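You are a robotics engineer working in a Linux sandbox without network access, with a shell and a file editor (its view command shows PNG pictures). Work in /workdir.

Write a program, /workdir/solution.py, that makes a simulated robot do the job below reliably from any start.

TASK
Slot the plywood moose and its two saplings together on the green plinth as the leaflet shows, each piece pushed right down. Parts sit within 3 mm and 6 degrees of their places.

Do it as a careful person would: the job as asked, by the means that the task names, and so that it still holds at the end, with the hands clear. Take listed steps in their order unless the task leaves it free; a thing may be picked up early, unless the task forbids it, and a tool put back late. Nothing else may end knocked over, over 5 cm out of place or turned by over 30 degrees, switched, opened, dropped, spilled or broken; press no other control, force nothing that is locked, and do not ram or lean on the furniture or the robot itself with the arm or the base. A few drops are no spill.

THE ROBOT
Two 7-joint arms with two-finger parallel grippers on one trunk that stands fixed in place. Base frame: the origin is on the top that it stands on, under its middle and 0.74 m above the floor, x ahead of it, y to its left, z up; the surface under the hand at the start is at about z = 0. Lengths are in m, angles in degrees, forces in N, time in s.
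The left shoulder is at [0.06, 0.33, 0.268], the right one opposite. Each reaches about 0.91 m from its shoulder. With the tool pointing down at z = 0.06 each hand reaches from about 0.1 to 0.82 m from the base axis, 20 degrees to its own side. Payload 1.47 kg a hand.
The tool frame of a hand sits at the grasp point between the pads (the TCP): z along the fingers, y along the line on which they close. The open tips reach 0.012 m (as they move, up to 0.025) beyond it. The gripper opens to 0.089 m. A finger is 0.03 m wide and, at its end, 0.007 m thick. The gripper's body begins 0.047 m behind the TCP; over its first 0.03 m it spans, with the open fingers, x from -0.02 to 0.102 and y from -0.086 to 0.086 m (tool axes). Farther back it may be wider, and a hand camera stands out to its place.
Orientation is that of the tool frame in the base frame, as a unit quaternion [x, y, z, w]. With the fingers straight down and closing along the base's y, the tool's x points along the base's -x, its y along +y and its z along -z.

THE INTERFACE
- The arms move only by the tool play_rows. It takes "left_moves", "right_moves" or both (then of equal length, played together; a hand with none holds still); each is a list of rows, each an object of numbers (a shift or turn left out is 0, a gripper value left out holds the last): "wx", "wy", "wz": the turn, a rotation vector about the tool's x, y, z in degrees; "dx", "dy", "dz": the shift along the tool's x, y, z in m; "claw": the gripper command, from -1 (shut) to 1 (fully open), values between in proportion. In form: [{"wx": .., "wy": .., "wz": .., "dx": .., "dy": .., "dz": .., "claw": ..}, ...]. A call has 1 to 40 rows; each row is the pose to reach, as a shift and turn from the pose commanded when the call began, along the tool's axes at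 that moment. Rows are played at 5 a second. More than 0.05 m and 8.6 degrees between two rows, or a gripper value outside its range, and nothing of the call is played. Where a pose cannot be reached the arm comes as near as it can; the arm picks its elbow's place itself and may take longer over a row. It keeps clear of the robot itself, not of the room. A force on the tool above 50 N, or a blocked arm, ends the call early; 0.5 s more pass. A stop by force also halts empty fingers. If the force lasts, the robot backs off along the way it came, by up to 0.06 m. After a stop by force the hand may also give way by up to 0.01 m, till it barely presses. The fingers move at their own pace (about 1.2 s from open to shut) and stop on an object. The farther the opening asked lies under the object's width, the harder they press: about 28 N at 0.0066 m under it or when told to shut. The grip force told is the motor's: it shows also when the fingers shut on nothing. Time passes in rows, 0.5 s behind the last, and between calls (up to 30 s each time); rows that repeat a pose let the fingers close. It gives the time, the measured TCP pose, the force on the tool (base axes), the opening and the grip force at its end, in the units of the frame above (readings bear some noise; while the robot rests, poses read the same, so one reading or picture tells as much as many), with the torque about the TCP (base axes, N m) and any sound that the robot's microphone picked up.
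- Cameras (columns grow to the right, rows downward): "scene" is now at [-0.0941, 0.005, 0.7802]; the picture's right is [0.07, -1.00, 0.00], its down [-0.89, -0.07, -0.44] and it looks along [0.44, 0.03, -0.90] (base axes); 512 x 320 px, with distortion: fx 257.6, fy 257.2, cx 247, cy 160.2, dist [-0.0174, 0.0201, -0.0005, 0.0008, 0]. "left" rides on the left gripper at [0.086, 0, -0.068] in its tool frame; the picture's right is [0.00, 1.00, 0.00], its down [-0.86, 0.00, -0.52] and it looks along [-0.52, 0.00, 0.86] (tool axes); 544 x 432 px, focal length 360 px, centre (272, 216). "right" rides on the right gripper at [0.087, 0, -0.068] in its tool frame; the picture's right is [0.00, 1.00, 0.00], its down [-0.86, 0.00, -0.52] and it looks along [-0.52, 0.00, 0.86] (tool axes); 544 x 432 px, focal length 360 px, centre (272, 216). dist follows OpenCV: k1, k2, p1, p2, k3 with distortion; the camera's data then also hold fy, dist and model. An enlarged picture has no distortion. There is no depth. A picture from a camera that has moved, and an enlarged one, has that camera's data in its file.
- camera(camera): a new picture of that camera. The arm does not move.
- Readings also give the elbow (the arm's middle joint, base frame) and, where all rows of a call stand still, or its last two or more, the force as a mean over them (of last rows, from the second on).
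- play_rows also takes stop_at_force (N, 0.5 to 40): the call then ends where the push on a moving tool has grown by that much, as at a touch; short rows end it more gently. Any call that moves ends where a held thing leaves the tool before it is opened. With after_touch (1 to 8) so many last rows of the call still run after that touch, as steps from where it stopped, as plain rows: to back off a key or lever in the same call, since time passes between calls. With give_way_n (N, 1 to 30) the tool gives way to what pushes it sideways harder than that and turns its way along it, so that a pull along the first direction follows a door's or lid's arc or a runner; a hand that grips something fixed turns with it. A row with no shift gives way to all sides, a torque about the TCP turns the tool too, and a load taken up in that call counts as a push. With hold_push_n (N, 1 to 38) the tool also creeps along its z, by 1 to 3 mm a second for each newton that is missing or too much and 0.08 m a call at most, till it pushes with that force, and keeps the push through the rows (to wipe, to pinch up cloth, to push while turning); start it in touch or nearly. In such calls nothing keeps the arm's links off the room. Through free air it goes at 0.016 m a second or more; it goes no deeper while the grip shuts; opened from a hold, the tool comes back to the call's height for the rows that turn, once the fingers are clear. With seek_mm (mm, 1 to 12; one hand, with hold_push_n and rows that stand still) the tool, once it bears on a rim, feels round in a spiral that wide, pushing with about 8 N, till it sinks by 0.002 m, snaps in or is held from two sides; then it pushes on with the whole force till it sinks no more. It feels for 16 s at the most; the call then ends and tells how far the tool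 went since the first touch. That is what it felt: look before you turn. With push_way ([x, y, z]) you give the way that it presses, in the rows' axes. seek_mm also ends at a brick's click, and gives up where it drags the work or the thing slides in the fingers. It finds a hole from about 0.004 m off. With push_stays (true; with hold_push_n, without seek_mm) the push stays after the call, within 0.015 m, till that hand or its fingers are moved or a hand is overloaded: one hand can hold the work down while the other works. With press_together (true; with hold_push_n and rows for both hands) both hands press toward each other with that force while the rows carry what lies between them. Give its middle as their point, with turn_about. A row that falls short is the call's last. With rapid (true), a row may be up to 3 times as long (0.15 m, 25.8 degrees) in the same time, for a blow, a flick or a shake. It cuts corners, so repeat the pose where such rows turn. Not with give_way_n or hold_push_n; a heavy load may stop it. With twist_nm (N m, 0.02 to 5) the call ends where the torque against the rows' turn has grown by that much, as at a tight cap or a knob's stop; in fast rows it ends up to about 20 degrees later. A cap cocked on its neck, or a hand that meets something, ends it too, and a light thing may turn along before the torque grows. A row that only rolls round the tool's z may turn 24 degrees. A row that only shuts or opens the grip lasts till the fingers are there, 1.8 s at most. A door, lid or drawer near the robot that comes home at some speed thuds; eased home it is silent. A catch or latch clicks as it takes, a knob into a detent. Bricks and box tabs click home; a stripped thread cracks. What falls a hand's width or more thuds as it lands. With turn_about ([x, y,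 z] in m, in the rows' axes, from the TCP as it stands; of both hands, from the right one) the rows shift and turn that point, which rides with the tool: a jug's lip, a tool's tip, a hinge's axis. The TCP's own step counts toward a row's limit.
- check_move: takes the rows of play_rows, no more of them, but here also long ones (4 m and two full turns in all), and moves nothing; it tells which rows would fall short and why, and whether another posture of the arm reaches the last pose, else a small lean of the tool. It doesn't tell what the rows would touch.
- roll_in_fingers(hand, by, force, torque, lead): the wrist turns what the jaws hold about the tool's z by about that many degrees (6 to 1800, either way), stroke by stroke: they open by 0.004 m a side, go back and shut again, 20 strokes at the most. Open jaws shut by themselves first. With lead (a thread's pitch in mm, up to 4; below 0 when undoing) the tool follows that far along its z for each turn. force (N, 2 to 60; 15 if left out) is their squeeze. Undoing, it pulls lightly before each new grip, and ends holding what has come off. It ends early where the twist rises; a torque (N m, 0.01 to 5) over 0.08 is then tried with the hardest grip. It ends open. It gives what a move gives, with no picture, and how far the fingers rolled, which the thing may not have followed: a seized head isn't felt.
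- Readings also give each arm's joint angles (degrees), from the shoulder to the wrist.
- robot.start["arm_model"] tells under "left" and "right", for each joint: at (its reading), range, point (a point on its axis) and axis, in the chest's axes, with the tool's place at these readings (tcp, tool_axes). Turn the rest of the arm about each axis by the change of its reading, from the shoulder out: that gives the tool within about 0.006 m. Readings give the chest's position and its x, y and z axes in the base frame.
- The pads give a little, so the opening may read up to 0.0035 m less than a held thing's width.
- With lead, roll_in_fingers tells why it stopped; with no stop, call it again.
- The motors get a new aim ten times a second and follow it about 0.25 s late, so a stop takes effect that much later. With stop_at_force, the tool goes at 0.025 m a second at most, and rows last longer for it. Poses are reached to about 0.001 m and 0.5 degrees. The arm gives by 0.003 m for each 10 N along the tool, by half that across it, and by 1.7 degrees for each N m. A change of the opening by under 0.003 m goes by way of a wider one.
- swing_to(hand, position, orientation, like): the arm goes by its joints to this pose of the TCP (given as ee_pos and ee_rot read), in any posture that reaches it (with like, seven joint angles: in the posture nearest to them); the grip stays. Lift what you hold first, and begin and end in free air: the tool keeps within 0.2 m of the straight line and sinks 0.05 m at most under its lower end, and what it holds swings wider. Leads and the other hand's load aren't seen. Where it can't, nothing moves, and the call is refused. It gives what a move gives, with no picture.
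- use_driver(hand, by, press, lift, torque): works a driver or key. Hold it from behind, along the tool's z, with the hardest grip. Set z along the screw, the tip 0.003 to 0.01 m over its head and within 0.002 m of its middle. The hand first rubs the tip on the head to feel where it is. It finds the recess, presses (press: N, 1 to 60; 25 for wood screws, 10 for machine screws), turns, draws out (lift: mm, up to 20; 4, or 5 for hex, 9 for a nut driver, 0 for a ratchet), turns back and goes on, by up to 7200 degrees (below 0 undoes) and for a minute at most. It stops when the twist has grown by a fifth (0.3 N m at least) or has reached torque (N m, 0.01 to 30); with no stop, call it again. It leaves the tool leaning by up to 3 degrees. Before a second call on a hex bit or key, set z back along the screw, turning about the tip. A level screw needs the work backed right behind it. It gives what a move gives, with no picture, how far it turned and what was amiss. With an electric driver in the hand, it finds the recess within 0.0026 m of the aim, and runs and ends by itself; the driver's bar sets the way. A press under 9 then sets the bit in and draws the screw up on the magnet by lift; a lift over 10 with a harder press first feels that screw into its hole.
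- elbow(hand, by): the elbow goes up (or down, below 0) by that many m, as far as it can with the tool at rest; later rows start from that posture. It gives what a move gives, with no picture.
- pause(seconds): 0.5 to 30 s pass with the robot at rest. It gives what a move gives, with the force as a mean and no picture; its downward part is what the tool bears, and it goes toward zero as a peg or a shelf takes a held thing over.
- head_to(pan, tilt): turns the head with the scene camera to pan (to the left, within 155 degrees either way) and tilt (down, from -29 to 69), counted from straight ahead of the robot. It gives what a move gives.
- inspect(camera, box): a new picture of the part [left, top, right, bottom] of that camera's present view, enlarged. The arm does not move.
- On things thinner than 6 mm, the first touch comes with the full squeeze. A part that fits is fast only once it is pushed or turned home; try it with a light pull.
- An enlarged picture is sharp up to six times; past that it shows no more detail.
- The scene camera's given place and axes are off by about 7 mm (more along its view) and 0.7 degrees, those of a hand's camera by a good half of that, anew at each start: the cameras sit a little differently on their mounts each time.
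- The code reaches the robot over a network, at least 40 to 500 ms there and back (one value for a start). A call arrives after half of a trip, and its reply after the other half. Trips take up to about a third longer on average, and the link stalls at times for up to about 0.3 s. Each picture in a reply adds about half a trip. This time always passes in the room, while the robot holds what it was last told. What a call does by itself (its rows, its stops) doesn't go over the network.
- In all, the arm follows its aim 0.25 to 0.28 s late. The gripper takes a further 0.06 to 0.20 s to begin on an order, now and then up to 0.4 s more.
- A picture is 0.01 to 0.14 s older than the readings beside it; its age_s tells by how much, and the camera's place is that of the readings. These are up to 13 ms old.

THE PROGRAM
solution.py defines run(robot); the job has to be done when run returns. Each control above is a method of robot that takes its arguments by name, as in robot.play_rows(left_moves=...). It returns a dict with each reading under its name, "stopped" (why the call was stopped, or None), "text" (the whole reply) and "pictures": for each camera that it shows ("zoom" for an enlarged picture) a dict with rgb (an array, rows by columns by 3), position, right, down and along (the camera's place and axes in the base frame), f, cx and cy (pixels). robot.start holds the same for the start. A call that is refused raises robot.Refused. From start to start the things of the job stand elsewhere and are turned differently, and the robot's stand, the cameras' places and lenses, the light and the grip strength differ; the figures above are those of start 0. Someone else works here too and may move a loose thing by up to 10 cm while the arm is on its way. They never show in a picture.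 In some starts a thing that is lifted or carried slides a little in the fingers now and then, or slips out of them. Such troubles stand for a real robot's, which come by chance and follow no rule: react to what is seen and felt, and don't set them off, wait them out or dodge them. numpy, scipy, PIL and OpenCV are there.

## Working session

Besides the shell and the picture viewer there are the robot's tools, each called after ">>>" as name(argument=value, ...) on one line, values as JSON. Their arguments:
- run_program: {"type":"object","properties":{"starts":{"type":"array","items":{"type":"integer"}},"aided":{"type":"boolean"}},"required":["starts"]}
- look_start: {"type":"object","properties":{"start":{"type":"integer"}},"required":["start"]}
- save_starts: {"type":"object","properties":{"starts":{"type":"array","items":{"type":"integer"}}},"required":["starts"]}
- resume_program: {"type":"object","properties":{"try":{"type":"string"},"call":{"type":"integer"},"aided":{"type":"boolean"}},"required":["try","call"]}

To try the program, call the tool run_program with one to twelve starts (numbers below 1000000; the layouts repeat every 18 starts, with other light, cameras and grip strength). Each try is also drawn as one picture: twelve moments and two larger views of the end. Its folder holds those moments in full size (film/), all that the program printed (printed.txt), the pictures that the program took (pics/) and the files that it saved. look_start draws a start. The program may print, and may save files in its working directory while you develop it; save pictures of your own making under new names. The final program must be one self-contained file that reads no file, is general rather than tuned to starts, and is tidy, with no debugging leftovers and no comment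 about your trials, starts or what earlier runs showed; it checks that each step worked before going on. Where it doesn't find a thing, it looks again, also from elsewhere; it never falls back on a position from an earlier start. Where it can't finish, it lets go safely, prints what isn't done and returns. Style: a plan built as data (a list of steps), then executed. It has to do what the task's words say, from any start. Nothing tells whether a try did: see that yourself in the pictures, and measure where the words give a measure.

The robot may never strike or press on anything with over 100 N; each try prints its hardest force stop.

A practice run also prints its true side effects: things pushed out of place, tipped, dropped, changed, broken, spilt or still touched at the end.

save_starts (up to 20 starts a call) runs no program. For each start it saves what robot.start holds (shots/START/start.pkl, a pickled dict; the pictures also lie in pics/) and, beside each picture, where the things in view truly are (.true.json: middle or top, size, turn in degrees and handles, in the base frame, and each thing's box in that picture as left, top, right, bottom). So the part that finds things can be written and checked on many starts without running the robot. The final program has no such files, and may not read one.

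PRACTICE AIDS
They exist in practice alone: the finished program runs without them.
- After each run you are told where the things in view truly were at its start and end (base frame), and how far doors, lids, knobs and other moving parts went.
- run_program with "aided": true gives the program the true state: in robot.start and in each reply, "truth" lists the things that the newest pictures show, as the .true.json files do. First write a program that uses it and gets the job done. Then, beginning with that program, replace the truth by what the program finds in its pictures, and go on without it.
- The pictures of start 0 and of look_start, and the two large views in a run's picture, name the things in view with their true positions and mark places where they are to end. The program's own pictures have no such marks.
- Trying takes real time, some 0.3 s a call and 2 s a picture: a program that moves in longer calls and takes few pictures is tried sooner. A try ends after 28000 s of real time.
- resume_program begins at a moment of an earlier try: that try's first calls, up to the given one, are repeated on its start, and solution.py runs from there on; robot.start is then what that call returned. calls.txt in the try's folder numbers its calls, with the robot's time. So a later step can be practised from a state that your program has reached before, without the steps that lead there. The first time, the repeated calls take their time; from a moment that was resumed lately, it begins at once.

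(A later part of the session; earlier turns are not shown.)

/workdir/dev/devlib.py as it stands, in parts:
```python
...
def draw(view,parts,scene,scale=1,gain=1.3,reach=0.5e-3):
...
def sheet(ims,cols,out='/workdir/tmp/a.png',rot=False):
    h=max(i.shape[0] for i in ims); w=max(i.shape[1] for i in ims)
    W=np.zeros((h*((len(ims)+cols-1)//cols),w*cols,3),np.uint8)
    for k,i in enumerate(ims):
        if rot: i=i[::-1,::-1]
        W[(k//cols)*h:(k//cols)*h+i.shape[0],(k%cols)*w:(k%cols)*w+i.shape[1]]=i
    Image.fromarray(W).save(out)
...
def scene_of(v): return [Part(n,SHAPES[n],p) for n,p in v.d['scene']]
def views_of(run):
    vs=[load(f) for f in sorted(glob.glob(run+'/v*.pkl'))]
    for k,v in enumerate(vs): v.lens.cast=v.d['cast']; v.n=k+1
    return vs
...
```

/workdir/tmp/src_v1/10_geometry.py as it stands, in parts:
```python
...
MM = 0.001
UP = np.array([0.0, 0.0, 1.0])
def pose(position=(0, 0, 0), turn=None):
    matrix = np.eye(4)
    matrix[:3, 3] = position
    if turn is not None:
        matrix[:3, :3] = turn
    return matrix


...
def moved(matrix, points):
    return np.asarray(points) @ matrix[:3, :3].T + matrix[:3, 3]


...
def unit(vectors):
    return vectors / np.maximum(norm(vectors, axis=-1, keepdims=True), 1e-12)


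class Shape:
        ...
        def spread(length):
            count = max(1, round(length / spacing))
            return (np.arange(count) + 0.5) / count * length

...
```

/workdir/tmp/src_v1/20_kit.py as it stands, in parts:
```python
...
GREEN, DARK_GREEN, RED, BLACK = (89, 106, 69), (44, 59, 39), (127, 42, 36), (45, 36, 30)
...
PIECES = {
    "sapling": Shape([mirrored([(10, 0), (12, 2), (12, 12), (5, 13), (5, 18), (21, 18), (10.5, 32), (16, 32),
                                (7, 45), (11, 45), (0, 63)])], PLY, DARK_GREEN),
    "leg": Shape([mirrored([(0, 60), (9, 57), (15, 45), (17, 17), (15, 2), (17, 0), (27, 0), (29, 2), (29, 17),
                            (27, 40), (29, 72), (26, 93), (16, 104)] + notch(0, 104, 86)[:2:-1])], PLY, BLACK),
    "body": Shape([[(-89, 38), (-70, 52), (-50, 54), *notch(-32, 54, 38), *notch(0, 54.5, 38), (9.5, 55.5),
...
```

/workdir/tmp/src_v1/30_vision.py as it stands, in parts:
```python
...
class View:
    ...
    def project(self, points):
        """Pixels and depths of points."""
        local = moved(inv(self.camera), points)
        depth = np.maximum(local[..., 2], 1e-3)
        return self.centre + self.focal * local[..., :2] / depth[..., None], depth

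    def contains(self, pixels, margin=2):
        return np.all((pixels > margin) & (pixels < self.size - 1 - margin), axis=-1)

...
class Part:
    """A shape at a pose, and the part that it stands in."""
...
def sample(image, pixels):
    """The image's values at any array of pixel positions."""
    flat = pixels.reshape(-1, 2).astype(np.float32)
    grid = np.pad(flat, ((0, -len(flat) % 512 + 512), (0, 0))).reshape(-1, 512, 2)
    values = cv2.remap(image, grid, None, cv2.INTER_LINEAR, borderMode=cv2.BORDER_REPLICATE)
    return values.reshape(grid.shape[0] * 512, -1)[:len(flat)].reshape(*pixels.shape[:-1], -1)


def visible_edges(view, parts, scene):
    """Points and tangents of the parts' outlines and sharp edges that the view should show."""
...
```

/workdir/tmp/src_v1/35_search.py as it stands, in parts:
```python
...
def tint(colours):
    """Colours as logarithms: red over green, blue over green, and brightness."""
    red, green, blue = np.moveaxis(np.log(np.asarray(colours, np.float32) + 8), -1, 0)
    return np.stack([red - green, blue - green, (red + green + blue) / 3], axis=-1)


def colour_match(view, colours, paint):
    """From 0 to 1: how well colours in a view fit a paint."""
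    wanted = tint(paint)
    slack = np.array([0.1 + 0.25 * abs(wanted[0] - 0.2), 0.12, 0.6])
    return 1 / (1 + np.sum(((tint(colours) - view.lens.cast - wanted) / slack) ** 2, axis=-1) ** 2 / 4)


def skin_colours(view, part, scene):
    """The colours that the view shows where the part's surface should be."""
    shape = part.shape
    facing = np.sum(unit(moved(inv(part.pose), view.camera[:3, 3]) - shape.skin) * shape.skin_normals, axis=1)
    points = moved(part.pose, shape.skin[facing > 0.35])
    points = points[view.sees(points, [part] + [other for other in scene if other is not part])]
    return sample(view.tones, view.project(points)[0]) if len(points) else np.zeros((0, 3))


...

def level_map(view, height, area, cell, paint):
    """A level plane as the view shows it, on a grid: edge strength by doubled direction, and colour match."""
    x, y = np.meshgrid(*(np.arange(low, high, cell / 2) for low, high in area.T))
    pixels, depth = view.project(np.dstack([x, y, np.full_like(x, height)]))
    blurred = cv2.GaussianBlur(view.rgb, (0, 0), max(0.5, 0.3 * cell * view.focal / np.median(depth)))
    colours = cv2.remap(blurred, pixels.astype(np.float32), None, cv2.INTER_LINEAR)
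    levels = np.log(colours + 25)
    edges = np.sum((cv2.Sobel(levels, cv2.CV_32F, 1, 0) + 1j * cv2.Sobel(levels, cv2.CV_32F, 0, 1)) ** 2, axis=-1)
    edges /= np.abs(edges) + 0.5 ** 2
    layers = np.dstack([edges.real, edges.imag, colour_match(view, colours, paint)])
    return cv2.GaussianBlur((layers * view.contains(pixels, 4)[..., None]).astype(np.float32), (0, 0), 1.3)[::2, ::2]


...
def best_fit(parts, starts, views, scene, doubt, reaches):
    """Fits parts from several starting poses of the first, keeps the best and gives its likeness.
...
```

View /workdir/tmp/a.png

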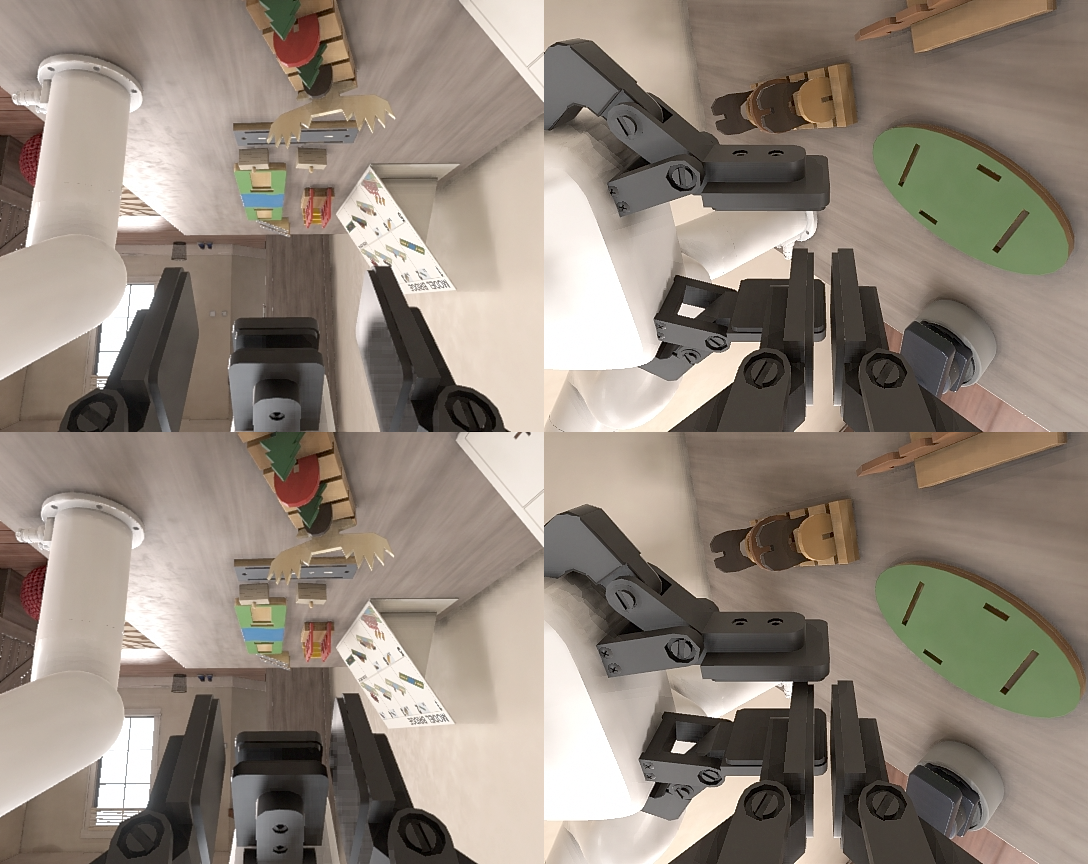

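```bash
cd /workdir; cat > src/40_hunt.py <<'P'
# ---------------------------------------------------------------- finding a piece in any pose


class Clues:
    """What one view shows of a paint, and of edges, that the known things do not account for."""

    def __init__(self, view, paint, scene):
        self.view, size = view, view.size[::-1]
        depths, paints = np.full(size, 9, np.float32), np.zeros((*size, 3), np.float32)
        paints[:] = np.exp(np.median(np.log(view.tones + 1), axis=(0, 1)))
        for part in scene + view.blockers:
            pixels, depth = view.project(moved(part.pose, part.shape.cloud))
            inside, own = view.contains(pixels, 0), np.full(size, 9, np.float32)
            np.minimum.at(own, tuple(np.rint(pixels[inside]).astype(int).T[::-1]), depth[inside])
            dot = np.ones((int(np.clip(5 * MM * view.focal / np.median(depth), 3, 40)),) * 2)
            own = cv2.morphologyEx(own, cv2.MORPH_OPEN, dot)
            paints[own < depths] = part.shape.colour or BLACK
            depths = np.minimum(depths, own)
        colour = colour_match(view, view.tones, paint) - colour_match(view, view.tones, paints)
        edges, unknown = edge_field(view.tones, 0.4), np.ones(size, np.uint8)
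        for pixel in np.rint(view.project(visible_edges(view, scene, [])[0])[0]).astype(int).tolist():
            cv2.circle(unknown, pixel, 2, 0, -1)
        self.layers = np.dstack([edges.real * unknown, edges.imag * unknown, colour, depths]).astype(np.float32)
        self.blurred = self.layers.copy()

    def blur(self, pixels):
        self.blurred[..., :3] = cv2.GaussianBlur(self.layers[..., :3], (0, 0), pixels) * (pixels, pixels, 1)

    def read(self, points):
        """The pixels of points and the clues there; there are none where the points are out of sight."""
        pixels, depth = self.view.project(points)
        values = sample(self.blurred, pixels)
        return pixels, values * (self.view.contains(pixels) & (depth < values[..., 3] + 3 * MM))[..., None]

    def support(self, rim, ahead, face):
        """How well each of many outlines (points, points just ahead of them, points within) fits the clues."""
        pixels, values = self.read(rim)
        along = unit(self.view.project(ahead)[0] - pixels) @ (1, -1j)
        edges = -np.real((values[..., 0] + 1j * values[..., 1]) * along ** 2)
        return edges.mean(axis=1) + 0.5 * self.read(face)[1][..., 2].mean(axis=1)


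def hunt(shape, views, scene, box, dice, count=10):
    """Likely poses of a piece that is somewhere in a box: random poses at spots of its colour, improved by steps."""
    clues = [Clues(view, shape.colour, scene) for view in views]
    middle, chosen = shape.cloud.mean(axis=0), np.linspace(0, len(shape.rim) - 2, 48).astype(int)
    rim = np.insert(shape.rim, 1, 0.0, axis=1) - middle
    face = dice.permutation(shape.cloud[len(shape.rim) * 3:])[:24] * (1, 0, 1) - middle
    model = np.vstack([rim[chosen], rim[chosen + 1], face])

    def rate(turns, places):
        points = model @ turns.as_matrix().transpose(0, 2, 1) + places[:, None]
        lift = np.maximum(0, 2 * MM - points[..., 2].min(axis=1))[:, None] * UP
        points = np.split((points + lift[:, None]).astype(np.float32), (48, 96), axis=1)
        return sum(clue.support(*points) for clue in clues), places + lift

    for clue in clues:
        clue.blur(3)
    spots = np.stack(np.meshgrid(*(np.arange(low, high, 7 * MM) for low, high in box.T)), axis=-1).reshape(-1, 3)
    spots = spots[np.argsort(-sum(clue.read(spots)[1][:, 2] for clue in clues))[:600]]
    tilts = 90 + 180 * dice.integers(2, size=12000) + dice.normal(size=12000) * dice.choice((5, 30, 90), 12000)
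    turns = Rotation.from_euler("yxz", np.c_[dice.uniform(0, 360, 12000), tilts, dice.uniform(0, 360, 12000)], degrees=True)
    places = dice.choice(spots, 12000) - turns.apply(dice.choice(face, 12000) * dice.random((12000, 1)))
    scores, places = rate(turns, places)
    for keep, stride in zip(np.geomspace(500, 60, 14).astype(int), np.geomspace(1, 0.15, 14)):
        for clue in clues:
            clue.blur(1 + 3 * stride)
        best = np.repeat(np.argsort(-scores)[:keep], 6000 // (keep + 150))
        steps = dice.normal(size=(len(best), 6)) * stride * dice.random((len(best), 1)) * np.r_[0, np.diff(best) == 0][:, None]
        turns = Rotation.from_rotvec(steps[:, 3:] * 0.012 / norm(rim, axis=1).max()) * turns[best]
        scores, places = rate(turns, places[best] + 0.008 * steps[:, :3])
        best = scores.reshape(keep, -1).argmax(axis=1) + np.arange(keep) * (len(best) // keep)
        turns, places, scores = turns[best], places[best], scores[best]
    poses = []
    for k in np.argsort(-scores):
        found = pose(places[k], turns[k].as_matrix()) @ pose(-middle)
        if all(norm(moved(found, shape.corners) - moved(other, shape.corners), axis=1).max() > 6 * MM for other in poses):
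            poses.append(found)
    return poses[:count]
P
python3 - <<'P'
s=open('/workdir/src/35_search.py').read()
old='''    levels = np.log(colours + 25)
    edges = np.sum((cv2.Sobel(levels, cv2.CV_32F, 1, 0) + 1j * cv2.Sobel(levels, cv2.CV_32F, 0, 1)) ** 2, axis=-1)
    edges /= np.abs(edges) + 0.5 ** 2
'''
assert old in s
s=s.replace(old,'''    edges = edge_field(colours, 0.5)
''')
s=s.replace('''def level_map(''','''def edge_field(colours, softness):
    """The edges in an image as complex numbers: their strength (0 to 1), turned by twice their normal's angle."""
    levels = np.log(colours + 25)
    edges = np.sum((cv2.Sobel(levels, cv2.CV_32F, 1, 0) + 1j * cv2.Sobel(levels, cv2.CV_32F, 0, 1)) ** 2, axis=-1)
    return edges / (np.abs(edges) + softness ** 2)


def level_map(''')
open('/workdir/src/35_search.py','w').write(s)
P
cat > tmp/h1.py <<'P'
import sys,time; sys.path.insert(0,'dev')
from devlib import *
vs=[v for v in views_of('runs/013_start1') if 253<=v.d['call']<=266]
print([(v.n,v.d['call'],v.d['arm']) for v in vs])
vs=vs[-4:]; scene=scene_of(vs[0]); sh=PIECES['shoulder rib']
for seed in range(3):
    t=time.time(); ps=hunt(sh,vs,scene,np.array([(0.05,0.0,0.003),(0.55,0.55,0.2)]),np.random.default_rng(seed)); t1=time.time()-t
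    out=[]
    for p in ps:
        q=Part('x',sh,p); s=best_fit([q],[p],vs,scene,spread(5,8),(4,3,2,1,0.5)); out.append((s,q))
    print(f'{t1:.1f}s {time.time()-t:.1f}s',[(round(s,2),(moved(q.pose,(0,0,.043))*1000).round().tolist()) for s,q in out])
q=max(out,key=lambda o:o[0])[1]
ims=[]
for v in vs:
    c=Clues(v,sh.colour,scene); ims+=[draw(v,[q],scene), np.clip(127+127*np.dstack([c.layers[...,2],c.layers[...,2],np.hypot(c.layers[...,0],c.layers[...,1])*2-1]),0,255).astype(np.uint8)]
sheet(ims[:4],2)
P
python3 tmp/h1.py
```

```text
[(82, 253, 'left'), (83, 257, 'left'), (84, 260, 'left'), (85, 263, 'left'), (86, 266, 'left')]Traceback (most recent call last):
  File "/workdir/tmp/h1.py", line 7, in <module>
    t=time.time(); ps=hunt(sh,vs,scene,np.array([(0.05,0.0,0.003),(0.55,0.55,0.2)]),np.random.default_rng(seed)); t1=time.time()-t
                      ~~~~^^^^^^^^^^^^^^^^^^^^^^^^^^^^^^^^^^^^^^^^^^^^^^^^^^^^^^^^^^^^^^^^^^^^^^^^^^^^^^^^^^^^^^
  File "/workdir/src/40_hunt.py", line 45, in hunt
    clues = [Clues(view, shape.colour, scene) for view in views]
             ~~~~~^^^^^^^^^^^^^^^^^^^^^^^^^^^
  File "/workdir/src/40_hunt.py", line 19, in __init__
    colour = colour_match(view, view.tones, paint) - colour_match(view, view.tones, paints)
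                                                     ~~~~~~~~~~~~^^^^^^^^^^^^^^^^^^^^^^^^^^
  File "/workdir/src/35_search.py", line 16, in colour_match
    slack = np.array([0.1 + 0.25 * abs(wanted[0] - 0.2), 0.12, 0.6])
ValueError: setting an array element with a sequence. The requested array has an inhomogeneous shape after 1 dimensions. The detected shape was (3,) + inhomogeneous part.
```

View /workdir/tmp/a.png

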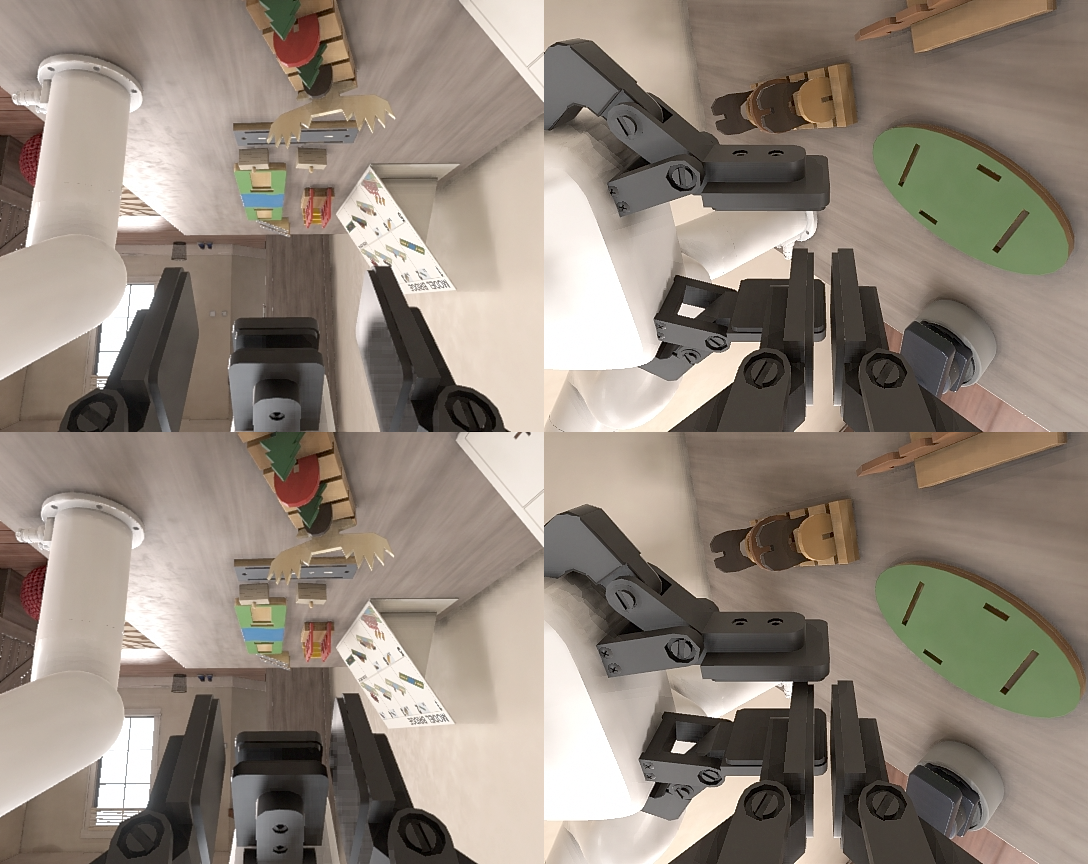

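```bash
cd /workdir; python3 - <<'P'
s=open('/workdir/src/35_search.py').read()
old=s[s.index('def colour_match'):s.index('def skin_colours')]
s=s.replace(old,'''def tint_match(tints, wanted):
    slack = np.array([0.1 + 0.25 * abs(wanted[0] - 0.2), 0.12, 0.6])
    return 1 / (1 + np.sum(((tints - wanted) / slack) ** 2, axis=-1) ** 2 / 4)


def colour_match(view, colours, paint):
    """From 0 to 1: how well colours in a view fit a paint."""
    return tint_match(tint(colours) - view.lens.cast, tint(paint))


''')
open('/workdir/src/35_search.py','w').write(s)
s=open('/workdir/src/40_hunt.py').read()
old=s[s.index('        self.view, size'):s.index('        for part in scene + view')]
s=s.replace(old,'''        self.view, size, tints = view, view.size[::-1], tint(view.tones) - view.lens.cast
        depths, explained = np.full(size, 9, np.float32), tint_match(tints, np.median(tints, axis=(0, 1)))
''')
s=s.replace("            paints[own < depths] = part.shape.colour or BLACK\n","            explained[own < depths] = tint_match(tints[own < depths], tint(part.shape.colour or BLACK))\n")
s=s.replace("colour = colour_match(view, view.tones, paint) - colour_match(view, view.tones, paints)","colour = tint_match(tints, tint(paint)) - explained")
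open('/workdir/src/40_hunt.py','w').write(s)
P
python3 tmp/h1.py
```

```text
[(82, 253, 'left'), (83, 257, 'left'), (84, 260, 'left'), (85, 263, 'left'), (86, 266, 'left')]
5.2s 5.7s [(0.7, [287.0, 243.0, 19.0]), (0.7, [287.0, 243.0, 19.0])]
4.6s 5.2s [(0.7, [287.0, 243.0, 19.0]), (0.7, [287.0, 243.0, 19.0])]
5.1s 5.6s [(0.7, [287.0, 243.0, 19.0]), (0.7, [287.0, 243.0, 19.0])]
```

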